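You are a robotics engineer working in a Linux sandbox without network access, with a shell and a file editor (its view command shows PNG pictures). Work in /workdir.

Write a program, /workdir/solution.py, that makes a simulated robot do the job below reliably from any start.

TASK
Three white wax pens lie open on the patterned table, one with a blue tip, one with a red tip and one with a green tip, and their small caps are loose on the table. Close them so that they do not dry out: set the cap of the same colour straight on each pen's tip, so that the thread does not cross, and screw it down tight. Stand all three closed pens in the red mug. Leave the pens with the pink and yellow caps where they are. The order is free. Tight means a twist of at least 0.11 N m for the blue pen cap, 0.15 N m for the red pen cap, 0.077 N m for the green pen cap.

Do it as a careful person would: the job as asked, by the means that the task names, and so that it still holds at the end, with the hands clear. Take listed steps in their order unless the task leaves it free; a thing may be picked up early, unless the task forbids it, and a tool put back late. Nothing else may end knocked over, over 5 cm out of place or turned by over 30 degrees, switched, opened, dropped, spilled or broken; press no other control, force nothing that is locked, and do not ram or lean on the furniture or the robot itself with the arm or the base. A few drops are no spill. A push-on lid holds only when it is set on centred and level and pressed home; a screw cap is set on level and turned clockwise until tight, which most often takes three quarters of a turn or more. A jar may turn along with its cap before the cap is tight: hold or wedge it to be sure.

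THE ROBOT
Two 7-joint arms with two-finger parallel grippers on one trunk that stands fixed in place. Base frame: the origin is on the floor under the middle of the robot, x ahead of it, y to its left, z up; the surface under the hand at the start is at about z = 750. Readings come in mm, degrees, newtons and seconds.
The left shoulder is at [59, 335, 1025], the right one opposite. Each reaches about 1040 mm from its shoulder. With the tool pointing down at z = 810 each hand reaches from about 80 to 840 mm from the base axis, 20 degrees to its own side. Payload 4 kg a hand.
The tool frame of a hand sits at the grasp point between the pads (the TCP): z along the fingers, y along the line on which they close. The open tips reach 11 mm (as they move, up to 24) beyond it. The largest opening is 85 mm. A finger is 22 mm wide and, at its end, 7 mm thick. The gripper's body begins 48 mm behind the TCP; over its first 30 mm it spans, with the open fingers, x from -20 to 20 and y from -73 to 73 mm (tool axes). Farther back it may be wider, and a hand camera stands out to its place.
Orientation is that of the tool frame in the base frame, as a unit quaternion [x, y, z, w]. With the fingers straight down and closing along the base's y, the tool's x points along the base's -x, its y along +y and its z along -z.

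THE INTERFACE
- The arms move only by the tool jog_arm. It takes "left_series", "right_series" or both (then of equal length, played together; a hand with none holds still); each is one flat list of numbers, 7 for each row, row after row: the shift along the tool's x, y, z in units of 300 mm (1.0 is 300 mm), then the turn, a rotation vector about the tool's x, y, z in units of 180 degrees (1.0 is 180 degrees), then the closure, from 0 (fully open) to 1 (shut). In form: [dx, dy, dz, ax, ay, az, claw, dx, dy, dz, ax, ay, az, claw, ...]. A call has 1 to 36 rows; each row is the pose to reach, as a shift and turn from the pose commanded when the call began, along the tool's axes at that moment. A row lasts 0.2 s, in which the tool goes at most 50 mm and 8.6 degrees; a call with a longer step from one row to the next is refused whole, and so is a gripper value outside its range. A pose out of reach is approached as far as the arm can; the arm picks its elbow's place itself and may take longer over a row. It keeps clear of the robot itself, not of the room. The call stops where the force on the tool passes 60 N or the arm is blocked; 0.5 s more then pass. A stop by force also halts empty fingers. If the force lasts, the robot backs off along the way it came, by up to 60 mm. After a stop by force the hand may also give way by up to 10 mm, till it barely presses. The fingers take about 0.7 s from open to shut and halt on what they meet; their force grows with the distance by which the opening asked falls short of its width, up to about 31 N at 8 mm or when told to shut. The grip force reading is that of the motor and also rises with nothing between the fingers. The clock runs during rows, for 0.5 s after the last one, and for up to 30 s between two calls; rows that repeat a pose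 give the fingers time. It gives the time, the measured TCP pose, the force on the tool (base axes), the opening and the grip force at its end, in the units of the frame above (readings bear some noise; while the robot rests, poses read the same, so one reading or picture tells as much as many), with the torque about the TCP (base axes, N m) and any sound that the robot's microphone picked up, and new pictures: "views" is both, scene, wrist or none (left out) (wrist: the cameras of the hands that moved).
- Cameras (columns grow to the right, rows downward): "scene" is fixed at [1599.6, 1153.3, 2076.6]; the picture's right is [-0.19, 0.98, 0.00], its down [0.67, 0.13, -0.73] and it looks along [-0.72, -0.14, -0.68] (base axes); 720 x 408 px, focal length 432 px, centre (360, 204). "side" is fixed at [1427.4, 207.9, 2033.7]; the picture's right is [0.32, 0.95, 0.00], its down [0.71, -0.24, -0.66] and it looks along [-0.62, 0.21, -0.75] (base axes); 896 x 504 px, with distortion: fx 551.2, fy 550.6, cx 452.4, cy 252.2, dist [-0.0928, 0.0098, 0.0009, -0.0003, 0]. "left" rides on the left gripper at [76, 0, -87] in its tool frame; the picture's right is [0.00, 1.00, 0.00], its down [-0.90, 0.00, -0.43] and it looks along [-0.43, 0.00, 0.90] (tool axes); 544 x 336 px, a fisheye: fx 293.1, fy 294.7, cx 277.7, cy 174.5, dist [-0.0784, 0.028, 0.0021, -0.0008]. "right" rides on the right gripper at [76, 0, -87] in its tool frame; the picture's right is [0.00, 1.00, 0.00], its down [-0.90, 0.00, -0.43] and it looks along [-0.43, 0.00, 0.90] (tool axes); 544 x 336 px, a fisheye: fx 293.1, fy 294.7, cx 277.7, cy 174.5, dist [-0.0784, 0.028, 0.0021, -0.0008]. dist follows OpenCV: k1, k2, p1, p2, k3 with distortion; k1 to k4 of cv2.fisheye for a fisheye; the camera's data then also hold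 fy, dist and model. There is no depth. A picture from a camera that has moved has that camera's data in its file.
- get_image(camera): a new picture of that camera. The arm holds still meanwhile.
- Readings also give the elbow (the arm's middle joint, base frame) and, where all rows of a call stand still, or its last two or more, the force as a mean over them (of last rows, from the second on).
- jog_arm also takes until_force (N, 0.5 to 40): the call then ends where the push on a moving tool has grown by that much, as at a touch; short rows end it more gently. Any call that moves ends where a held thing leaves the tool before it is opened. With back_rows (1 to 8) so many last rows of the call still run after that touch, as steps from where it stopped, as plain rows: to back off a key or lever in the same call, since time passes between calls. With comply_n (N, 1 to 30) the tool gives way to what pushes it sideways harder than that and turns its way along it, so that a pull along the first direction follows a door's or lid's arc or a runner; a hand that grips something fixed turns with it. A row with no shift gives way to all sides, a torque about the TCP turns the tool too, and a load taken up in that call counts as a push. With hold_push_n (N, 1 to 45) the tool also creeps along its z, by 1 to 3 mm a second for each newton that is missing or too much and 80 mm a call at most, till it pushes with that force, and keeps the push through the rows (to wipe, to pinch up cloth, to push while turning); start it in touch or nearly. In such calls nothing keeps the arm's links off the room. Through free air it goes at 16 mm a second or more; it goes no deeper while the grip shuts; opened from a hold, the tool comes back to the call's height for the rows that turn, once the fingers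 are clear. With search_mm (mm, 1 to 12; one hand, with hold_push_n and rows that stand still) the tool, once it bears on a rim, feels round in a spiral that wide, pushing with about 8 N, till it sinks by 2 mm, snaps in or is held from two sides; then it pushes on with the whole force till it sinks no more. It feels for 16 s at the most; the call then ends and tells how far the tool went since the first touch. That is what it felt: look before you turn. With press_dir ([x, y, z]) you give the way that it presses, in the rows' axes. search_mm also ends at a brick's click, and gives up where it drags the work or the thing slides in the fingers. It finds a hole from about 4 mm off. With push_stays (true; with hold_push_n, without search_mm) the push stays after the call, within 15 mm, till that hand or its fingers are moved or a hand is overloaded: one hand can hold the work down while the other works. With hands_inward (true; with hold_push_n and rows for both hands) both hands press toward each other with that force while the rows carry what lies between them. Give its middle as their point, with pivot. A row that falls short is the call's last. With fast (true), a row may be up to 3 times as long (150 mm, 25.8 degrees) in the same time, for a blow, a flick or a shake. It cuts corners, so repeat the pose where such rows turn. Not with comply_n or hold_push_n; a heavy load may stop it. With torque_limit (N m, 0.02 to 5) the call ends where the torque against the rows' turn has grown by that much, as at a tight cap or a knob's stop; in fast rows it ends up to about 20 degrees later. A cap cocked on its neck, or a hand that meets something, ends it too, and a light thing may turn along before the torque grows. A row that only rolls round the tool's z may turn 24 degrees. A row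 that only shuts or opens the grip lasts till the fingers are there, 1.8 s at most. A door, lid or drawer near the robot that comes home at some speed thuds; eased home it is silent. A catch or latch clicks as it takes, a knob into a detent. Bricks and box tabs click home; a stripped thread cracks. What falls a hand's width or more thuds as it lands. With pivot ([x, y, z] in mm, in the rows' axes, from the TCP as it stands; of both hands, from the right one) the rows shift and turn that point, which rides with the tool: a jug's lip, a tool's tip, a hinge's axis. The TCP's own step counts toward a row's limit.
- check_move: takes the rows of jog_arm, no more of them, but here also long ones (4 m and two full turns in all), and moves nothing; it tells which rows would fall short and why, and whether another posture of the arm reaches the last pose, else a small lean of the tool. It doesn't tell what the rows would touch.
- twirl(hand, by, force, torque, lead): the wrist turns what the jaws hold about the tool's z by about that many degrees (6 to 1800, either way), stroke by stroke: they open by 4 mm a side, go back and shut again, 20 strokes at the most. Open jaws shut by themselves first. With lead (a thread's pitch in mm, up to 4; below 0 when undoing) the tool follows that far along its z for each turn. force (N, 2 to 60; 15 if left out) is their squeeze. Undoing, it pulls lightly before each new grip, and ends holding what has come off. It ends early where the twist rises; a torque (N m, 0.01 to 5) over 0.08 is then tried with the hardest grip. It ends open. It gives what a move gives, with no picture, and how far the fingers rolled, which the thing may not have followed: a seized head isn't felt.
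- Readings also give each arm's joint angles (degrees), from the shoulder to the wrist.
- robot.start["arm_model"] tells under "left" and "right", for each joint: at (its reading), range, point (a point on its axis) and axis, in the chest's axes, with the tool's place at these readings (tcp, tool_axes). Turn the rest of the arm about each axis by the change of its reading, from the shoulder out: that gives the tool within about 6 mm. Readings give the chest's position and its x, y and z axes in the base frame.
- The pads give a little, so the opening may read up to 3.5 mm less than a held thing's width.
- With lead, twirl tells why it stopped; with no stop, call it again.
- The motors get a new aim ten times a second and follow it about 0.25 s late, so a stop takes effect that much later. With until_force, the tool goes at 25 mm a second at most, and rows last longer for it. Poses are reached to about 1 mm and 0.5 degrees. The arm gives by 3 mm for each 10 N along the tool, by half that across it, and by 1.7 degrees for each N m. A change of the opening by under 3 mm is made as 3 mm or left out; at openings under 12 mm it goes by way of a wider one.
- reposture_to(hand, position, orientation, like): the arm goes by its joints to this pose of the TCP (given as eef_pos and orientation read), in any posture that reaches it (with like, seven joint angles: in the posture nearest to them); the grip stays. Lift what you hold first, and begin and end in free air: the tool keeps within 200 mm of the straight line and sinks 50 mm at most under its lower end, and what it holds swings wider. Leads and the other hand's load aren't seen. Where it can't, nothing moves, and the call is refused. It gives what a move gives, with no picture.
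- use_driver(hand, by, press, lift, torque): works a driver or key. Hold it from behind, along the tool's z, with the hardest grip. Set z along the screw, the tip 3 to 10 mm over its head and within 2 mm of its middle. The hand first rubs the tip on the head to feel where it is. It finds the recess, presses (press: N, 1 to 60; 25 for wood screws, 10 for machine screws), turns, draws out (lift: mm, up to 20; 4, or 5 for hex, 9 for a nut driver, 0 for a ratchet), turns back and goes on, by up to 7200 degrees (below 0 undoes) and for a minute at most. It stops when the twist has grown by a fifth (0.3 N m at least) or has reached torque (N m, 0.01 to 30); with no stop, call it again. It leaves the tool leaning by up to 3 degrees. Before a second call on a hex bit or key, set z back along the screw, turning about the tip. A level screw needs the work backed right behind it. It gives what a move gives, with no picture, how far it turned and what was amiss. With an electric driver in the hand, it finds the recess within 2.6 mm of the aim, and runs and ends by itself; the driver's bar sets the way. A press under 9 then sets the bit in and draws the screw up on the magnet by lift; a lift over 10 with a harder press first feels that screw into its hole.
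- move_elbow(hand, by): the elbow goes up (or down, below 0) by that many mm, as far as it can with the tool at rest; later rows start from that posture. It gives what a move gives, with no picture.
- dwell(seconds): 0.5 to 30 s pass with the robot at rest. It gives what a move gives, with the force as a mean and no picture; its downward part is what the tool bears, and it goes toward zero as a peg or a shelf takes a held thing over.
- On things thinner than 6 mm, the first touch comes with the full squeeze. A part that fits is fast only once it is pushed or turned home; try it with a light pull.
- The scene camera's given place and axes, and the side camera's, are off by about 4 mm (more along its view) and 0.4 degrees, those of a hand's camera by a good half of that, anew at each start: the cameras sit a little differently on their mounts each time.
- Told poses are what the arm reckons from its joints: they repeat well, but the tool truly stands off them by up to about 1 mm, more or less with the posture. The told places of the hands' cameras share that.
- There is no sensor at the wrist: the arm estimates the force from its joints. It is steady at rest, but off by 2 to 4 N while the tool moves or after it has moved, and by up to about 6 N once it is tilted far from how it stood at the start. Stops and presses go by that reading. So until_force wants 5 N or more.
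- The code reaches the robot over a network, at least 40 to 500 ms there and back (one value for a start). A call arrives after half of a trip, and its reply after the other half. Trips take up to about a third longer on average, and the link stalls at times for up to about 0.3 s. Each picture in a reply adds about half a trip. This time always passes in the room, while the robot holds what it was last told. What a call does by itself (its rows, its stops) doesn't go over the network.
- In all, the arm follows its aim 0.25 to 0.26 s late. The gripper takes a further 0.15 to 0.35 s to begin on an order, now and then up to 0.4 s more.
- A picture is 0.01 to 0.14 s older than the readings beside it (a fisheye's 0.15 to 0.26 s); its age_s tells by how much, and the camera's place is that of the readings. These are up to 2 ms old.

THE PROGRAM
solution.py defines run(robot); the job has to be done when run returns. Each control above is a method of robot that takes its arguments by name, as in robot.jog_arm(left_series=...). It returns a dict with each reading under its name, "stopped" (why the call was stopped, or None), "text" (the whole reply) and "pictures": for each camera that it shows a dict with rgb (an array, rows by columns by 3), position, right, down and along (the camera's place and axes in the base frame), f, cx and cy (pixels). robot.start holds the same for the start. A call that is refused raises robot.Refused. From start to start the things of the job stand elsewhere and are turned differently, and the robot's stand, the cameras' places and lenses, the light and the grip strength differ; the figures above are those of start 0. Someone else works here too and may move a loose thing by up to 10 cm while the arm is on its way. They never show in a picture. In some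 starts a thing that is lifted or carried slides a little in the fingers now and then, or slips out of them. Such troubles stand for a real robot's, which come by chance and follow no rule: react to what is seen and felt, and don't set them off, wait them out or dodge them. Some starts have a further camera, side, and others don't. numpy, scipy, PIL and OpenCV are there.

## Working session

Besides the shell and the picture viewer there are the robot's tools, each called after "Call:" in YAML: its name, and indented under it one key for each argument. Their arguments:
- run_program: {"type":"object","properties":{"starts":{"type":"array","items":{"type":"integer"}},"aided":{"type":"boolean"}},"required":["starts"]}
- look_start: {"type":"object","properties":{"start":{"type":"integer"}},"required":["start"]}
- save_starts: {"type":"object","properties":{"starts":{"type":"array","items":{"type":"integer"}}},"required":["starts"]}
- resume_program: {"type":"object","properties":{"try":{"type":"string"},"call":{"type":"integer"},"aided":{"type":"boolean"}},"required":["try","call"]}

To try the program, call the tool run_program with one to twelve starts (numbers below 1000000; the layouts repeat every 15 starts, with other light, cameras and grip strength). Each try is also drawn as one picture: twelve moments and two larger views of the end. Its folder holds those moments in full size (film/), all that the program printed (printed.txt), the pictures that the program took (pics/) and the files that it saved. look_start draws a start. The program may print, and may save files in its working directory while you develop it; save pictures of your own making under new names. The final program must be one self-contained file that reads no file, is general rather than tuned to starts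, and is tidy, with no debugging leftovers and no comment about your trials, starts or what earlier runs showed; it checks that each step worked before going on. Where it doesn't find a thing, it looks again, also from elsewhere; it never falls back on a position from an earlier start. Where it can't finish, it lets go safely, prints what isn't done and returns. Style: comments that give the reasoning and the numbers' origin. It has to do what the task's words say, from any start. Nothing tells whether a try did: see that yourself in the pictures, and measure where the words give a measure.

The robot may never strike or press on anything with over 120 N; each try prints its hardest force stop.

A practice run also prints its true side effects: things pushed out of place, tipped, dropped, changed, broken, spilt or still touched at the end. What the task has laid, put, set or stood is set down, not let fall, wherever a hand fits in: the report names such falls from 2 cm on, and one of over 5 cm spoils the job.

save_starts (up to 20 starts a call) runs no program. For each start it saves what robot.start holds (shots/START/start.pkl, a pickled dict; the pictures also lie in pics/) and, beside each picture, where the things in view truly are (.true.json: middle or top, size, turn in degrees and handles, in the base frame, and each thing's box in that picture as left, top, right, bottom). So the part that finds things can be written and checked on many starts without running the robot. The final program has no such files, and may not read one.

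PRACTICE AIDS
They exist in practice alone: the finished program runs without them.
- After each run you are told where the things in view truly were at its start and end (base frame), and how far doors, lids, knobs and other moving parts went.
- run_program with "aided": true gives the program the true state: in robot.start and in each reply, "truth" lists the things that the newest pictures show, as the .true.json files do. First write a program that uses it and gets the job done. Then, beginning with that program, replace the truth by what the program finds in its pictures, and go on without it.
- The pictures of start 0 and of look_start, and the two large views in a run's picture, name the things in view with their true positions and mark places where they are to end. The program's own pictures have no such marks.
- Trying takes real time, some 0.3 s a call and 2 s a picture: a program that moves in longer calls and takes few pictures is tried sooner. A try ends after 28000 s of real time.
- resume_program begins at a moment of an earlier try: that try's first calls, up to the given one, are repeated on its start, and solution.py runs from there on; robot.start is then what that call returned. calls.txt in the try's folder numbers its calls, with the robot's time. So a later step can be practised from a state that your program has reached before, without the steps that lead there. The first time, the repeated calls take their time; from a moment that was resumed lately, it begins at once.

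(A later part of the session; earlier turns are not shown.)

```bash
cd /workdir; ls; ls -dt runs/*; cat runs/010_start7/printed.txt | cut -c1-260 | head -150
```

```text
dev
mont.py
pics
runs
shots
solution.py
start0
tab.py
v
runs/010_start7
runs/007_start0
runs/006_start0
runs/005_start0
runs/004_start0
runs/003_start0
runs/002_start0
overpen150 t 9.0 blue wax pen [ 12.5  -0.6 177.3] [799.0, 13.0, 761.0] 110.0 90 op 45.1 0.0 [46.1, 55.9, 22.3, 50.3, 5.4, 59.4, -57.7] 1259.1
overpen70 t 11.1 blue wax pen [13.1 -0.3 95.4] [799.0, 13.0, 761.0] 110.0 90 op 45.1 0.1 [42.2, 63.3, 21.4, 47.5, 4.3, 53.9, -57.4] 1212.1
overpen70 t 12.9 blue wax pen [13.1  0.1 96.7] [799.0, 13.0, 761.0] 110.0 90 op 45.1 0.1 [42.0, 63.5, 21.2, 46.5, 4.2, 55.0, -57.0] 1210.1
gripped t 19.4 blue wax pen [13.4  0.1 25.5] [799.0, 13.0, 762.0] 110.0 90 op 21.6 43.4 [39.1, 71.2, 21.0, 40.7, 3.8, 52.5, -56.6] 1158.0
lifted t 21.7 blue wax pen [13.   0.  26.5] [799.0, 13.0, 871.0] 110.0 90 op 21.6 44.2 [38.1, 64.7, 20.5, 34.5, 3.9, 64.4, -52.9] 1203.1
carried t 26.4 blue wax pen [13.5  0.5 25.8] [478.0, 278.0, 864.0] -15.0 118 op 21.6 44.2 [-13.7, 28.9, -26.9, 103.7, 16.3, 51.5, 77.7] 1394.9
upright t 30.4 blue wax pen [13.   0.2 26.2] [477.0, 234.0, 883.0] 5.0 28 op 21.6 43.8 [-54.9, 86.3, -51.7, 84.9, -19.8, 75.8, 129.0] 1057.1
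   !! None ['t: 34.7', 'right hand out of reach, approached as far as the arm can: row 7 (row 7: joint 6, 7 at its end (1 is at the shoulder); short by 12.0 mm and 1.0 degrees)']
overcap high t 34.7 blue pen cap [ -7.9   7.6 196.8] [665.0, -140.0, 764.0] -90.0 0 op 45.1 0.1 [40.1, 74.7, 113.3, 51.5, -92.2, 117.4, -175.2] 1130.9
overcap t 37.0 blue pen cap [-0.3  0.3 71.7] [665.0, -140.0, 764.0] -90.0 0 op 45.1 0.0 [43.8, 79.1, 95.0, 59.5, -83.0, 99.9, -173.6] 1098.0
gripped t 42.6 blue pen cap [ 0.3  0.6 19.1] [665.0, -139.0, 764.0] -89.0 0 op 22.0 43.8 [44.5, 83.2, 92.8, 61.8, -85.3, 95.8, -172.1] 1068.0
   !! None ['t: 45.0', 'right hand out of reach, approached as far as the arm can: row 4 (row 4: joint 7 at its end (1 is at the shoulder); short by 20.0 mm and 0.0 degrees)']
lifted t 45.0 blue pen cap [ 0.   0.2 20.2] [664.0, -139.0, 890.0] -89.0 0 op 22.0 43.6 [42.0, 75.0, 101.8, 53.8, -84.6, 108.2, -175.3] 1128.0
carried t 47.8 blue pen cap [-0.1  0.2 19.6] [472.0, 7.0, 971.0] -86.0 28 op 22.0 44.3 [73.5, 54.5, 97.2, 99.2, -80.5, 99.6, -162.1] 1264.1
under t 50.5 blue wax pen [13.2  0.1 25.8] [478.0, 53.0, 884.0] 5.0 28 op 21.6 43.9 [-40.4, 89.9, -57.9, 95.7, -27.1, 50.8, 133.0] 1030.8
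gap76 t 52.7 blue pen cap [-0.   0.5 19.3] [473.0, 18.0, 951.0] -86.0 28 op 22.0 44.1 [73.9, 56.2, 95.3, 100.1, -82.5, 97.7, -162.0] 1252.9
gap76 t 52.7 blue wax pen [13.1  0.2 26.2] [478.0, 53.0, 884.0] 5.0 28 op 21.6 44.0 [-40.5, 89.8, -57.9, 95.7, -27.0, 50.8, 133.0] 1032.0
gap59 t 55.3 blue pen cap [ 0.4  0.2 18.9] [474.0, 25.0, 936.0] -86.0 28 op 22.0 43.8 [73.5, 58.1, 94.0, 100.2, -84.4, 97.5, -162.1] 1242.1
gap59 t 55.3 blue wax pen [13.2  0.2 26.2] [478.0, 53.0, 884.0] 5.0 28 op 21.6 43.7 [-40.5, 89.8, -57.9, 95.7, -27.0, 50.8, 133.0] 1032.0
on t 60.3 blue wax pen [13.9 -0.1 25.8] [479.0, 54.0, 884.0] 5.0 28 op 21.6 43.8 [-40.5, 89.9, -57.9, 95.6, -27.0, 50.9, 133.0] 1030.8
   offset 46.69006191183749
   !! None ['t: 62.2', 'right hand out of reach, approached as far as the arm can: row 2 (row 2: joint 7 at its end (1 is at the shoulder); short by 1.0 mm and 17.0 degrees)']
turn Mz L/R -0.39 0.03 F [1.1, 2.5, -2.6] [-0.3, -4.4, 3.6] z 870.5 941.8 op 21.6 22.0 pen [478.0, 54.0, 884.0] 5.0 28 cap [475.0, 33.0, 925.0] -101.0 28 ['right hand out of reach, approached as far as the arm can: row 2 (row 2: joint 7 at its end (1 is at the
   !! None ['t: 79.3', 'fingers rolled: 0.0', 'strokes: 0', 'stopped: the grip shut on nothing']
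twirl Mz L/R -0.31 -0.02 F [2.6, -1.0, 1.0] [-0.8, -1.7, -1.8] z 870.7 935.7 op 21.6 0.0 pen [479.0, 53.0, 884.0] 7.0 30 cap [477.0, 29.0, 924.0] -101.0 30 ['fingers rolled: 0.0', 'strokes: 0', 'stopped: the grip shut on nothing']
tight t 79.3 blue wax pen [13.3  0.2 26.4] [479.0, 53.0, 884.0] 7.0 30 op 21.6 43.5 [-40.6, 89.9, -57.9, 95.7, -27.2, 50.7, 132.9] 1030.8
tight t 79.3 blue pen cap [21.7  2.5  8.7] [477.0, 29.0, 924.0] -101.0 30 op 0.0 35.4 [73.5, 46.8, 76.5, 101.6, -76.2, 79.8, 1.7] 1308.1
   offset 46.60624408818575
clear t 85.7 blue wax pen [12.6  0.3 27.2] [478.0, 52.0, 883.0] 6.0 32 op 21.6 43.8 [-40.5, 89.9, -57.9, 95.7, -27.0, 50.8, 133.0] 1030.9
clear t 85.7 blue pen cap [-10.9  -8.9  37.3] [468.0, 28.0, 925.0] 60.0 40 op 36.1 0.0 [76.8, 51.6, 90.0, 102.2, -79.2, 90.2, -163.5] 1280.9
   !! None ['t: 91.4', 'heard: thud', 'stopped in row 1 (right hand): the held thing left the tool; the commanded pose is now the measured one']
handed t 91.4 blue wax pen [-11.7 -38.4 177. ] [477.0, 80.0, 761.0] 7.0 90 op 0.0 32.3 [76.9, 54.0, 87.3, 102.9, -82.1, 87.7, -163.2] 1267.0
   !! None ['t: 98.8', 'right hand out of reach, approached as far as the arm can: row 2 (row 2: joint 7 at its end (1 is at the shoulder); short by 7.0 mm and 2.0 degrees)']
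hang t 98.8 blue wax pen [ -2.1 -14.7 214.5] [477.0, 80.0, 761.0] 7.0 90 op 0.0 32.3 [76.0, 68.4, 109.3, 87.9, -84.7, 110.5, -175.2] 1174.1
bymug t 102.5 blue wax pen [121.7 438.7 249.1] [477.0, 80.0, 761.0] 7.0 90 op 0.0 31.9 [38.5, 53.7, 99.5, 86.3, -53.8, 100.2, -136.0] 1269.1
   mug [ 476. -366.  757.] [ 496.7 -369.6  757. ]
down t 107.4 blue wax pen [ 97.3 439.4 300.8] [477.0, 80.0, 761.0] 7.0 90 op 0.0 32.3 [41.7, 46.6, 100.8, 83.6, -46.9, 102.3, -139.0] 1309.2
released t 112.7 blue wax pen [ 97.4 439.6 169.1] [477.0, 80.0, 761.0] 7.0 90 op 30.8 0.1 [41.8, 55.6, 93.9, 99.7, -55.4, 87.9, -131.7] 1257.0
after t 114.6 blue wax pen [123.1 438.9 197.9] [477.0, 80.0, 761.0] 7.0 90 op 30.8 0.1 [39.8, 54.2, 93.9, 92.5, -54.2, 91.4, -135.6] 1266.4
{'name': 'blue pen cap', 'centre': [446.0, 7.0, 764.0], 'size': [22.0, 22.0, 28.0], 'yaw': 66.0, 'tilt': 0, 'foot_top_z': [750.0, 778.0]}
overpen150 t 120.1 green wax pen [ 14.3   0.1 164.8] [485.0, -20.0, 761.0] -90.0 90 op 45.1 0.0 [16.3, 48.3, -47.2, 69.5, 34.2, 76.2, 118.7] 1307.8
overpen70 t 122.2 green wax pen [15.6 -0.1 84.5] [485.0, -20.0, 761.0] -90.0 90 op 45.1 0.0 [16.4, 52.9, -44.2, 76.6, 37.8, 65.3, 115.2] 1282.0
overpen70 t 124.0 green wax pen [15.7 -0.1 84.9] [485.0, -20.0, 761.0] -90.0 90 op 45.1 0.1 [16.4, 52.8, -44.2, 76.6, 37.8, 65.2, 115.3] 1283.2
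gripped t 130.3 green wax pen [14.2  0.1 14.4] [485.0, -21.0, 761.0] -90.0 90 op 21.6 44.1 [17.7, 58.4, -41.0, 79.1, 41.1, 58.0, 112.8] 1248.9
lifted t 132.6 green wax pen [13.8  0.2 14.7] [486.0, -19.0, 871.0] -90.0 90 op 21.6 44.1 [16.3, 50.3, -45.4, 73.5, 35.3, 70.6, 117.3] 1297.1
carried t 136.4 green wax pen [14.   0.1 15.2] [477.0, 276.0, 874.0] -8.0 90 op 21.6 44.0 [-16.0, 29.3, -30.5, 104.2, 18.5, 51.4, 75.0] 1393.1
upright t 140.5 green wax pen [13.3  0.5 15. ] [478.0, 246.0, 883.0] 7.0 0 op 21.6 44.2 [-56.6, 88.8, -55.8, 84.8, -15.7, 74.6, 125.1] 1038.9
overcap high t 143.3 green pen cap [ -0.1   0.  196.1] [460.0, -120.0, 764.0] -90.0 0 op 44.9 0.0 [73.0, 61.3, 103.6, 94.2, -59.7, 99.6, -162.5] 1220.9
overcap t 145.5 green pen cap [ 0.6 -0.3 71.1] [460.0, -120.0, 764.0] -90.0 0 op 44.9 0.0 [72.0, 71.6, 94.7, 104.3, -71.2, 89.9, -156.8] 1152.1
gripped t 151.2 green pen cap [-0.4  0.1 18.9] [460.0, -120.0, 764.0] -89.0 0 op 22.0 44.1 [71.6, 76.3, 90.3, 106.7, -77.0, 86.5, -155.6] 1118.1
lifted t 153.6 green pen cap [-0.7  0.8 18.3] [461.0, -119.0, 912.0] -89.0 0 op 22.0 44.1 [72.7, 63.4, 101.6, 97.3, -62.2, 97.1, -161.3] 1207.2
   !! None ['t: 156.1', 'right hand out of reach, approached as far as the arm can: row 4 (row 4: joint 6, 7 at its end (1 is at the shoulder); short by 41.0 mm and 0.0 degrees)']
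carried t 156.1 green pen cap [-0.9 -0.1 18.5] [472.0, -13.0, 955.0] -88.0 0 op 22.0 44.1 [72.4, 72.8, 115.5, 78.4, -76.5, 117.4, -175.1] 1144.1
under t 158.7 green wax pen [13.7  0.4 14.4] [479.0, 59.0, 884.0] 7.0 0 op 21.6 43.4 [-41.3, 92.6, -61.5, 95.9, -22.2, 48.5, 128.7] 1011.9
   !! None ['t: 160.4', 'right hand out of reach, approached as far as the arm can: row 1 (row 1: joint 6, 7 at its end (1 is at the shoulder); short by 7.0 mm and 0.0 degrees)']
gap76 t 160.4 green pen cap [-0.9 -0.3 18.6] [472.0, -11.0, 955.0] -88.0 0 op 22.0 44.2 [72.5, 72.8, 115.4, 78.2, -76.5, 117.3, -175.5] 1144.1
gap76 t 160.4 green wax pen [13.6  0.3 14.7] [479.0, 59.0, 884.0] 7.0 0 op 21.6 43.2 [-41.3, 92.5, -61.5, 95.9, -22.2, 48.6, 128.7] 1011.9
   !! None ['t: 162.6', 'right hand out of reach, approached as far as the arm can: row 1 (row 1: joint 6, 7 at its end (1 is at the shoulder); short by 7.0 mm and 0.0 degrees)']
gap59 t 162.6 green pen cap [-0.3 -0.1 18.6] [472.0, -8.0, 954.0] -87.0 0 op 22.0 43.7 [72.7, 72.8, 115.2, 78.2, -76.9, 117.0, -175.5] 1143.8
gap59 t 162.6 green wax pen [13.6  0.3 14.7] [479.0, 59.0, 884.0] 7.0 0 op 21.6 43.8 [-41.3, 92.5, -61.5, 95.9, -22.2, 48.6, 128.7] 1011.9
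   !! None ['t: 164.9', 'right hand out of reach, approached as far as the arm can: row 1 (row 1: joint 6, 7 at its end (1 is at the shoulder); short by 32.0 mm and 0.0 degrees)']
on t 167.3 green wax pen [13.6  0.3 14.7] [479.0, 59.0, 884.0] 7.0 0 op 21.6 43.9 [-41.3, 92.5, -61.5, 95.9, -22.2, 48.6, 128.7] 1011.9
   CAUGHT [ -7. -65.  57.]
wiggled t 173.8 green wax pen [13.6  0.3 14.7] [479.0, 59.0, 884.0] 7.0 0 op 21.6 43.9 [-41.3, 92.5, -61.5, 95.9, -22.2, 48.6, 128.7] 1011.9
on t 176.6 green wax pen [13.6  0.3 14.7] [479.0, 59.0, 884.0] 7.0 0 op 21.6 43.3 [-41.3, 92.5, -61.5, 95.9, -22.2, 48.6, 128.7] 1011.9
   offset 45.0
   !! None ['t: 178.4', 'right hand out of reach, approached as far as the arm can: row 1 (row 1: joint 6, 7 at its end (1 is at the shoulder); short by 1.0 mm and 14.0 degrees)']
turn Mz L/R -0.37 -0.05 F [0.0, -2.2, 1.1] [0.3, 0.3, 1.8] z 870.4 947.5 op 21.6 22.0 pen [479.0, 59.0, 884.0] 7.0 0 cap [471.0, -7.0, 929.0] -88.0 0 ['right hand out of reach, approached as far as the arm can: row 1 (row 1: joint 6, 7 at its end (1 is at the 
   !! None ['t: 195.5', 'heard: thud', 'fingers rolled: 0.0', 'strokes: 0', 'stopped: the grip shut on nothing']
twirl Mz L/R -0.6 -0.04 F [1.7, -1.6, 0.0] [-0.3, -0.4, 1.4] z 870.4 944.4 op 21.6 0.0 pen [479.0, 60.0, 884.0] 7.0 0 cap [471.0, -7.0, 764.0] -79.0 0 ['heard: thud', 'fingers rolled: 0.0', 'strokes: 0', 'stopped: the grip shut on nothing']
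tight t 195.5 green wax pen [13.6  0.2 13.9] [479.0, 60.0, 884.0] 7.0 0 op 21.6 43.4 [-41.4, 92.5, -61.5, 95.9, -22.1, 48.5, 128.7] 1011.9
tight t 195.5 green pen cap [ -0.5  -0.2 180.4] [471.0, -7.0, 764.0] -79.0 0 op 0.0 35.5 [76.1, 57.1, 86.4, 80.8, -56.9, 91.9, -4.5] 1248.1
   offset -120.0
clear t 202.7 green wax pen [13.6  0.2 13.9] [479.0, 60.0, 884.0] 7.0 0 op 21.6 44.1 [-41.4, 92.5, -61.5, 95.9, -22.1, 48.6, 128.7] 1011.9
clear t 202.7 green pen cap [  0.5  -0.6 210.2] [471.0, -7.0, 764.0] -79.0 0 op 36.1 0.1 [72.6, 72.7, 115.3, 78.1, -77.0, 117.3, -175.2] 1143.9
handed t 208.7 green wax pen [ 66.3  48.7 183.4] [412.0, 50.0, 761.0] 99.0 90 op 0.0 35.5 [73.3, 75.1, 113.4, 80.5, -77.7, 115.0, -175.1] 1127.0
   !! None ['t: 215.7', 'right hand out of reach, approached as far as the arm can: row 1 (row 1: joint 6, 7 at its end (1 is at the shoulder); short by 40.0 mm and 1.0 degrees)']
hang t 215.7 green wax pen [ 65.8  46.4 188.1] [412.0, 50.0, 761.0] 99.0 90 op 0.0 34.9 [72.7, 76.1, 115.7, 79.6, -79.3, 117.4, -175.4] 1121.0
   !! None ['t: 219.1', 'right hand out of reach, approached as far as the arm can: row 10 (row 10: joint 6, 7 at its end (1 is at the shoulder); short by 20.0 mm and 3.0 degrees)']
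bymug t 219.1 green wax pen [434.2 103.7 244.5] [412.0, 50.0, 761.0] 99.0 90 op 0.0 34.8 [33.8, 68.3, 120.9, 92.8, -64.1, 117.3, -175.1] 1175.0
   mug [ 476. -366.  757.] [ 468.8 -346.3  757. ]
   !! None ['t: 220.8', 'right hand out of reach, approached as far as the arm can: row 1 (row 1: joint 6, 7 at its end (1 is at the shoulder); short by 18.0 mm and 2.0 degrees)']
   !! None ['t: 221.9', 'right hand out of reach, approached as far as the arm can: row 1 (row 1: joint 6, 7 at its end (1 is at the shoulder); short by 5.0 mm and 0.0 degrees)']
down t 221.9 green wax pen [427.1 103.  246.8] [412.0, 50.0, 761.0] 99.0 90 op 0.0 35.1 [35.1, 68.0, 121.8, 93.6, -63.2, 117.5, -175.4] 1178.1
released t 226.7 green wax pen [391.1  86.4 169.3] [412.0, 50.0, 761.0] 99.0 90 op 30.8 0.1 [39.8, 78.9, 122.6, 105.4, -68.5, 117.4, -175.5] 1100.0
after t 228.8 green wax pen [457.2  80.4 200.3] [412.0, 50.0, 761.0] 99.0 90 op 30.8 0.0 [30.9, 74.1, 120.0, 96.3, -68.6, 116.6, -175.2] 1135.1
{'name': 'green pen cap', 'centre': [471.0, -7.0, 764.0], 'size': [22.0, 22.0, 28.0], 'yaw': -79.0, 'tilt': 0, 'foot_top_z': [750.0, 778.0]}
overpen150 t 235.5 red wax pen [ 13.9   0.5 163.9] [485.0, 180.0, 761.0] -90.0 90 op 45.1 0.1 [-14.1, 39.5, -55.3, 91.9, 34.5, 67.4, 131.3] 1352.9
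overpen70 t 237.6 red wax pen [14.8 -0.9 84.6] [485.0, 180.0, 761.0] -90.0 90 op 45.1 0.1 [-11.6, 45.0, -50.0, 98.3, 40.8, 56.4, 126.1] 1326.0
overpen70 t 239.5 red wax pen [16.  -0.3 85. ] [485.0, 180.0, 761.0] -90.0 90 op 45.1 0.0 [-11.5, 45.1, -50.0, 98.1, 40.8, 56.5, 126.2] 1325.1
gripped t 245.8 red wax pen [14.5 -0.3 13.9] [485.0, 179.0, 761.0] -90.0 90 op 21.6 43.6 [-8.6, 51.3, -44.3, 101.3, 46.9, 47.6, 121.3] 1292.0
lifted t 248.0 red wax pen [14.2  0.1 14.1] [486.0, 180.0, 872.0] -90.0 90 op 21.6 43.7 [-13.2, 42.0, -52.7, 95.3, 36.9, 61.7, 129.0] 1341.1
carried t 251.9 red wax pen [14.4  0.4 13.6] [478.0, 276.0, 876.0] -8.0 90 op 21.6 43.4 [-17.8, 30.2, -33.1, 103.7, 20.2, 52.1, 73.8] 1389.9
upright t 255.9 red wax pen [14.3 -0.3 13.6] [479.0, 246.0, 884.0] 7.0 0 op 21.6 43.7 [-56.9, 90.0, -57.9, 84.5, -13.5, 74.4, 123.0] 1031.1
overcap high t 259.3 red pen cap [ -3.    0.4 276.4] [248.0, -55.0, 685.0] -135.0 61 op 44.9 0.0 [105.1, 69.1, 124.8, 114.5, -54.4, 110.0, -167.4] 1170.1
overcap t 261.6 red pen cap [  1.4  -0.4 149.5] [248.0, -55.0, 685.0] -135.0 61 op 44.9 0.0 [105.0, 79.1, 110.3, 126.3, -69.0, 99.3, -164.9] 1099.0
gripped t 267.2 red pen cap [-0.5  0.  98.2] [248.0, -55.0, 685.0] -135.0 61 op 0.0 35.7 [104.9, 84.9, 104.5, 129.2, -77.0, 97.9, -164.5] 1056.1
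lifted t 269.7 red pen cap [  0.5  -0.3 244.6] [248.0, -55.0, 685.0] -135.0 61 op 0.0 35.3 [105.8, 70.8, 121.2, 118.4, -57.2, 105.8, -167.7] 1157.9
   !! None ['t: 271.9', 'right hand out of reach, approached as far as the arm can: row 4 (row 4: joint 6, 7 at its end (1 is at the shoulder); short by 29.0 mm and 0.0 degrees)']
carried t 271.9 red pen cap [119.  -82.6 287.1] [248.0, -55.0, 685.0] -135.0 61 op 0.0 35.2 [85.8, 73.2, 118.9, 89.9, -70.7, 117.6, -175.7] 1140.9
under t 274.6 red wax pen [13.7  0.4 13.3] [480.0, 61.0, 884.0] 7.0 0 op 21.6 43.9 [-42.2, 94.3, -63.9, 95.8, -18.3, 47.5, 125.8] 999.1
```

```bash
cd /workdir; cat dev/base1.py dev/e7.py; cat dev/kin.py
```

```text
import numpy as np, pickle, time
from scipy.spatial.transform import Rotation as Rot

def frame(x, z):
    z = np.array(z, float); z /= np.linalg.norm(z)
    x = np.array(x, float); x = x - z * (x @ z); x /= np.linalg.norm(x)
    return np.column_stack([x, np.cross(z, x), z])
def down(yaw):
    a = np.radians(yaw)
    return frame([np.cos(a), np.sin(a), 0], [0, 0, -1])
class Bot:
    def __init__(s, robot):
        s.r = robot; s.last = dict(robot.start); s.n = 0
        s.claw = {h: (1.0 if s.last[h + '_gripper_force'] > 10 else 1 - min(85, s.last[h + '_opening']) / 85) for h in ('left', 'right')}
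        s.truth = {}
        s.note(robot.start)
    def note(s, rep, tag=None):
        for k, v in rep.items():
            s.last[k] = v
        tr = rep.get('truth')
        if tr:
            if isinstance(tr, dict): tr = tr.get('things', tr)
            for t in tr:
                s.truth[t['name'] + ('' if 'centre' in t else '_top')] = t
        if rep.get('stopped') or 'reach' in rep['text'] or 'sound' in rep['text']: print('   !!', tag, [l for l in rep['text'].split('\n') if not l.startswith(('left_', 'right_', 'chest', 'right joints', 'left joints'))])
        if 0:
            print('##', tag, ' | '.join(l for l in rep['text'].split('\n') if not l.startswith('chest') and 'elbow:' not in l and 'orientation' not in l))
        if rep.get('pictures') and tag:
            s.n += 1
            d = dict(s.last); d['pictures'] = rep['pictures']
            pickle.dump(d, open(f'p{s.n:02d}_{tag.replace(" ","_")}.pkl', 'wb'))
        return rep
    def pose(s, h):
        return np.array(s.last[h + '_eef_pos'], float), Rot.from_quat(s.last[h + '_orientation']).as_matrix()
    def rows(s, h, p, R, opening=None, step=45, astep=8, n=None):
        p0, R0 = s.pose(h)
        if p is None: p = p0
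        if R is None: R = R0
        d = R0.T @ (np.array(p, float) - p0); a = np.degrees(Rot.from_matrix(R0.T @ R).as_rotvec())
        if opening is not None: s.claw[h] = 1 - opening / 85
        n = n or max(1, int(np.ceil(max(np.linalg.norm(d) / step, np.linalg.norm(a) / astep))))
        out = []
        for i in range(1, n + 1):
            out += list(d * i / n / 300) + list(a * i / n / 180) + [s.claw[h]]
        out += out[-7:]
        return [float(v) for v in out]
    def move(s, h, p=None, R=None, opening=None, step=45, astep=8, tag=None, **kw):
        return s.note(s.r.jog_arm(**{h + '_series': s.rows(h, p, R, opening, step, astep)}, **kw), tag)
    def look(s, cam, tag):
        return s.note(s.r.get_image(camera=cam), tag)
    def show(s, col, tag, rep):
        s.note(rep)
        p, c = s.truth.get(col + ' wax pen', {}), s.truth.get(col + ' pen cap', {})
        extra = [l for l in rep['text'].split('\n') if not l.startswith(('left_', 'right_', 'chest', 't:', 'right joints', 'left joints'))]
        L = s.last
        print(tag, 'Mz L/R', L['left_moment'][2], L['right_moment'][2], 'F', L['left_wrist_force'], L['right_wrist_force'], 'z', L['left_eef_pos'][2], L['right_eef_pos'][2], 'op', L['left_opening'], L['right_opening'],
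              'pen', p.get('centre'), p.get('yaw'), p.get('tilt'), 'cap', c.get('centre'), c.get('yaw'), c.get('tilt'), extra)
        return rep
def run(robot):
    b = Bot(robot)
    np.set_printoptions(precision=1, suppress=True)
    def T(n): return np.array(b.truth[n]['centre'])
    def inhand(h, n, tag):
        b.look(h, n.split()[0] + ' ' + tag)
        p, R = b.pose(h); t = b.truth[n]
        print(tag, 't', b.last['t'], n, R.T @ (T(n) - p), t['centre'], t['yaw'], t['tilt'], 'op', b.last[h + '_opening'], b.last[h + '_gripper_force'], b.last[h + '_joint angles'], b.last[h + '_elbow'][2])
    def yawto(h, p, R, **kw):
        p0, R0 = b.pose(h); a = np.degrees(Rot.from_matrix(R0.T @ R).as_rotvec()[2])
        j = b.last[h + '_joint angles'][6]; sg = 1 if h == 'left' else -1
        a2 = min([a, a - 360, a + 360], key=lambda v: abs(j + sg * v))
        if abs(a2) > 150: b.move(h, (p0 + np.array(p)) / 2, R0 @ Rot.from_rotvec([0, 0, np.radians(a2 / 2)]).as_matrix())
        return b.move(h, p, R, **kw)
    H = frame([0, 0, 1], [np.cos(np.radians(262)), np.sin(np.radians(262)), 0]); W = np.array([480, 60, 870.])
    for k, (col, tq) in enumerate([('blue', 0.11), ('green', 0.077), ('red', 0.15)]):
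        P, C = col + ' wax pen', col + ' pen cap'
        b.move('right', [450, -300, 1020], down(180))
        t = 28 if col == 'blue' else 0
        for back in (150, 70, 70):
            yaw = b.truth[P]['yaw'] - 90; ax = down(yaw)[:, 0]
            R = down(yaw) @ Rot.from_rotvec([0, np.radians(t), 0]).as_matrix()
            depth = 23.5 - (9 - 11 * np.sin(np.radians(t))) / np.cos(np.radians(t))
            g = T(P) - 15 * ax - depth * R[:, 2]
            yawto('left', g - back * R[:, 2], R, opening=45)
            inhand('left', P, f'overpen{back}')
        b.move('left', g, R, step=15, until_force=15)
        b.move('left', opening=0); inhand('left', P, 'gripped')
        b.move('left', g + [0, 0, 110]); inhand('left', P, 'lifted')
        y = max(260, T(C)[1] + 200)
        yawto('left', [480, y + 30, 890], down(262)); inhand('left', P, 'carried')
        b.move('left', [480, y, 870], H); inhand('left', P, 'upright')
        if b.last['left_opening'] < 15: return
        m = np.array(b.truth['mug_top']['top']); d = T(C) - m
        cy = np.degrees(np.arctan2(d[1], d[0])) if np.linalg.norm(d) < 170 else 170
        yawto('right', [*T(C)[:2], 960], down(cy), opening=45); inhand('right', C, 'overcap high')
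        b.move('right', [*T(C)[:2], 835], down(cy)); inhand('right', C, 'overcap')
        b.move('right', [*T(C)[:2], 783], down(cy), step=15, until_force=15)
        b.move('right', opening=0); inhand('right', C, 'gripped')
        b.move('right', [*T(C)[:2], 930]); inhand('right', C, 'lifted')
        a = H @ np.array([np.cos(np.radians(t)), 0, np.sin(np.radians(t))])
        R = frame(H[:, 1], -a)
        yawto('right', W + 135 * a, R); inhand('right', C, 'carried')
        b.move('left', W - depth * H[:, 2], H); inhand('left', P, 'under')
        if b.last['right_opening'] < 15 or b.last['left_opening'] < 15: return
        for gap in (76, 59):
            b.move('right', b.pose('right')[0] + T(P) + gap * a - T(C), R, step=10); inhand('right', C, f'gap{gap}'); inhand('left', P, f'gap{gap}')
        b.move('right', b.pose('right')[0] + T(P) + 58 * a - T(C), R)
        b.move('right', b.pose('right')[0] - 13 * a, R, step=2, until_force=7); inhand('left', P, 'on')
        if (T(C) - T(P)) @ a > 50:
            print('   CAUGHT', T(C) - T(P))
            robot.jog_arm(right_series=sum([[min(1, i / 8) * 1.8 * np.cos(i * .785) / 300, min(1, i / 8) * 1.8 * np.sin(i * .785) / 300, 0, 0, 0, 0, 1] for i in range(17)], []) + [0] * 6 + [1])
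            b.note(robot.dwell(seconds=0.5)); inhand('left', P, 'wiggled')
            b.move('right', b.pose('right')[0] - ((T(C) - T(P)) @ a - 45) * a, R, step=2, until_force=7); inhand('left', P, 'on')
        print('   offset', (T(C) - T(P)) @ a)
        b.show(col, 'turn', robot.jog_arm(right_series=sum([[0, 0, 3 * v / 360 / 300, 0, 0, v / 180, 1] for v in range(15, 121, 15)], []), views='wrist'))
        b.show(col, 'twirl', robot.twirl(hand='right', by=240, force=30, torque=1.6 * tq, lead=3))
        inhand('left', P, 'tight'); inhand('right', C, 'tight')
        print('   offset', (T(C) - T(P)) @ a)
        b.move('right', b.pose('right')[0] + 30 * a, R, opening=36); inhand('left', P, 'clear'); inhand('right', C, 'clear')
        b.move('right', b.pose('right')[0] - 30 * a, R)
        b.move('right', opening=0); b.move('left', opening=50); inhand('right', P, 'handed')
        b.move('left', b.pose('left')[0] - 180 * H[:, 2])
        b.move('left', [480, 300, 950], down(262))
        b.move('right', [480, 40, 1020], down(170)); inhand('right', P, 'hang')
        m = np.array(b.truth['mug_top']['top'])
        R = down(170 - 60 * k); spot = m + 21 * R[:, 0] * (1 if k == 1 else -1)
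        b.move('right', [*(m - 45 * R[:, 0])[:2], 1010], R); inhand('right', P, 'bymug')
        m = np.array(b.truth['mug_top']['top']); spot = m + 21 * R[:, 0] * (1 if k == 1 else -1); print('   mug', m, spot)
        b.move('right', [*spot[:2], 1010], R)
        L = b.pose('right')[0][2] - T(P)[2] + 55.5
        b.move('right', [*spot[:2], 757 + L - 0.5], R, step=10, until_force=8); inhand('right', P, 'down')
        b.move('right', opening=31); b.move('right', [*spot[:2], 930], R, step=15); inhand('right', P, 'released')
        b.move('right', [*(m - 45 * R[:, 0])[:2], 960], R); inhand('right', P, 'after'); print(b.truth[C])
import pickle,numpy as np
from scipy.spatial.transform import Rotation as Rot
from scipy.optimize import least_squares
from base0 import frame,down
M=pickle.load(open('/workdir/shots/0/start.pkl','rb'))['arm_model']
C=np.array([0,0,1024.7])
def fk(h,q):
    m=M[h]; R=np.eye(3); t=np.zeros(3); pts=[]; ax=[]
    for i in range(7):
        a=np.array(m['axis'][i]); a/=np.linalg.norm(a); p=np.array(m['point'][i])
        pts.append(R@p+t+C); ax.append(R@a)
        r=Rot.from_rotvec(a*np.radians(q[i]-m['at'][i])).as_matrix()
        t=R@(p-r@p)+t; R=R@r
    return R@np.array(m['tcp'])+t+C, R@np.array(m['tool_axes']).T, np.array(pts), np.array(ax)
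def step(h,q,p,R,it=20):
    q=np.array(q,float)
    for _ in range(it):
        P,Q,pts,ax=fk(h,q)
        e=np.r_[(p-P)/1000,Rot.from_matrix(R@Q.T).as_rotvec()]
        if np.linalg.norm(e)<1e-5: break
        J=np.vstack([np.cross(ax,P-pts).T/1000,ax.T])
        q+=np.degrees(J.T@np.linalg.solve(J@J.T+1e-5*np.eye(6),e))
    return q
def path(h,q,p,R,n=30):
    P,Q,_,_=fk(h,q); a=Rot.from_matrix(Q.T@R).as_rotvec(); p=np.array(p,float)
    for i in range(1,n+1): q=step(h,q,P+(p-P)*i/n,Q@Rot.from_rotvec(a*i/n).as_matrix())
    return q
def swivel(h,q,s,n):
    P,Q,_,_=fk(h,q); out=[]; prev=None
    for i in range(n):
        _,_,pts,ax=fk(h,q)
        J=np.vstack([np.cross(ax,P-pts).T/1000,ax.T]); v=np.linalg.svd(J)[2][-1]
        if prev is None: v*=s*np.sign(v[2])
        elif v@prev<0: v=-v
        prev=v; q=step(h,q+v*10,P,Q); out.append(q)
    return out
if __name__=='__main__':
    np.set_printoptions(precision=0,suppress=True,linewidth=200)
    q=[1.3, 25.3, -7.7, 103.6, 4.6, 51.1, 58.7]
    def H(a): return frame([0,0,1],[np.cos(np.radians(a)),np.sin(np.radians(a)),0])
    q1=path('left',q,[520,300,890],H(290)); print(q1, 'real [-68.4, 82.0, -50.2, 102.7, -39.1, 53.6, 143.9]')
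    for p,a in [((520,130,890),270),((560,130,890),285),((520,130,890),255),((560,100,890),270),((600,100,890),290)]:
        q0=path('left',q,[p[0],p[1]+100,950],down(a))
        q1=path('left',q0,p,H(a)); print(p,a,q1,fk('left',q1)[2][3])
        for qq in swivel('left',q1,1,24)[1::2]: print('    ',qq,fk('left',qq)[2][3])
```

```bash
cd /workdir; ls runs/010_start7 | head -120; cat runs/010_start7/calls.txt | cut -c1-150 | head -30; python3 -c "
import pickle
M=pickle.load(open('shots/0/start.pkl','rb'))['arm_model']
import pprint; pprint.pprint(M,width=200)"
```

```text
calls.txt
film
film.png
p01_blue_overpen150.pkl
p02_blue_overpen70.pkl
p03_blue_overpen70.pkl
p04_blue_gripped.pkl
p05_blue_lifted.pkl
p06_blue_carried.pkl
p07_blue_upright.pkl
p08_blue_overcap_high.pkl
p09_blue_overcap.pkl
p10_blue_gripped.pkl
p11_blue_lifted.pkl
p12_blue_carried.pkl
p13_blue_under.pkl
p14_blue_gap76.pkl
p15_blue_gap76.pkl
p16_blue_gap59.pkl
p17_blue_gap59.pkl
p18_blue_on.pkl
p19_blue_tight.pkl
p20_blue_tight.pkl
p21_blue_clear.pkl
p22_blue_clear.pkl
p23_blue_handed.pkl
p24_blue_hang.pkl
p25_blue_bymug.pkl
p26_blue_down.pkl
p27_blue_released.pkl
p28_blue_after.pkl
p29_green_overpen150.pkl
p30_green_overpen70.pkl
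p31_green_overpen70.pkl
p32_green_gripped.pkl
p33_green_lifted.pkl
p34_green_carried.pkl
p35_green_upright.pkl
p36_green_overcap_high.pkl
p37_green_overcap.pkl
p38_green_gripped.pkl
p39_green_lifted.pkl
p40_green_carried.pkl
p41_green_under.pkl
p42_green_gap76.pkl
p43_green_gap76.pkl
p44_green_gap59.pkl
p45_green_gap59.pkl
p46_green_on.pkl
p47_green_wiggled.pkl
p48_green_on.pkl
p49_green_tight.pkl
p50_green_tight.pkl
p51_green_clear.pkl
p52_green_clear.pkl
p53_green_handed.pkl
p54_green_hang.pkl
p55_green_bymug.pkl
p56_green_down.pkl
p57_green_released.pkl
p58_green_after.pkl
p59_red_overpen150.pkl
p60_red_overpen70.pkl
p61_red_overpen70.pkl
p62_red_gripped.pkl
p63_red_lifted.pkl
p64_red_carried.pkl
p65_red_upright.pkl
p66_red_overcap_high.pkl
p67_red_overcap.pkl
p68_red_gripped.pkl
p69_red_lifted.pkl
p70_red_carried.pkl
p71_red_under.pkl
pics
printed.txt
solution.py
1 1.5 s jog_arm
2 5.2 s jog_arm
3 9.0 s jog_arm
4 9.4 s get_image
5 11.1 s jog_arm
6 11.4 s get_image
7 12.9 s jog_arm
8 13.3 s get_image
9 17.3 s jog_arm
10 19.4 s jog_arm
11 19.8 s get_image
12 21.7 s jog_arm
13 22.0 s get_image
14 26.4 s jog_arm
15 26.8 s get_image
16 30.4 s jog_arm
17 30.8 s get_image
18 34.7 s jog_arm
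19 35.1 s get_image
20 37.0 s jog_arm
21 37.3 s get_image
22 40.7 s jog_arm
23 42.6 s jog_arm
24 43.0 s get_image
25 45.0 s jog_arm
26 45.3 s get_image
27 47.8 s jog_arm
28 48.2 s get_image
29 50.5 s jog_arm
30 50.8 s get_image
{'left': {'at': [-8.0, 27.2, -37.46, 83.16, 16.67, 75.3, 149.41],
          'axis': [[0.0, 0.0, -1.0], [-0.1392, 0.9903, 0.0], [0.4526, 0.0636, 0.8894], [0.4252, 0.8614, -0.278], [0.8322, -0.4928, -0.2542], [0.5094, 0.8605, -0.0005], [-0.0007, -0.0002, -1.0]],
          'point': [[60.0, 330.0, -128.4], [59.3, 335.3, 0.0], [153.6, 355.0, 187.1], [246.1, 362.9, 376.0], [416.8, 254.7, 324.8], [504.9, 202.4, 297.9], [504.7, 202.2, 130.4]],
          'range': [[-175.0, 175.0], [-126.0, 126.0], [-175.0, 175.0], [2.0, 145.0], [-175.0, 175.0], [-117.0, 117.0], [-175.0, 175.0]],
          'slides': [False, False, False, False, False, False, False],
          'tcp': [504.6, 202.1, -11.6],
          'tool_axes': [[-1.0, 0.0006, 0.0007], [0.0006, 1.0, -0.0002], [-0.0007, -0.0002, -1.0]]},
 'right': {'at': [-21.07, 34.25, -57.89, 89.18, 29.84, 73.26, 138.89],
           'axis': [[0.0, 0.0, 1.0], [0.3596, 0.9331, 0.0], [-0.5252, 0.2024, -0.8266], [-0.4622, 0.7477, 0.4768], [-0.7219, -0.6295, 0.2873], [-0.6572, 0.7537, 0.0001], [-0.0005, -0.0006, 1.0]],
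           'point': [[60.0, -330.0, -128.4], [58.1, -335.0, 0.0], [166.3, -383.5, 173.9], [273.8, -421.4, 350.8], [421.3, -285.4, 294.0], [497.7, -218.6, 263.5], [497.7, -218.3, 96.1]],
           'range': [[-175.0, 175.0], [-126.0, 126.0], [-175.0, 175.0], [2.0, 145.0], [-175.0, 175.0], [-117.0, 117.0], [-175.0, 175.0]],
           'slides': [False, False, False, False, False, False, False],
           'tcp': [497.7, -218.2, -46.0],
           'tool_axes': [[-1.0, 0.0005, -0.0005], [0.0005, 1.0, 0.0006], [0.0005, 0.0006, -1.0]]}}
```

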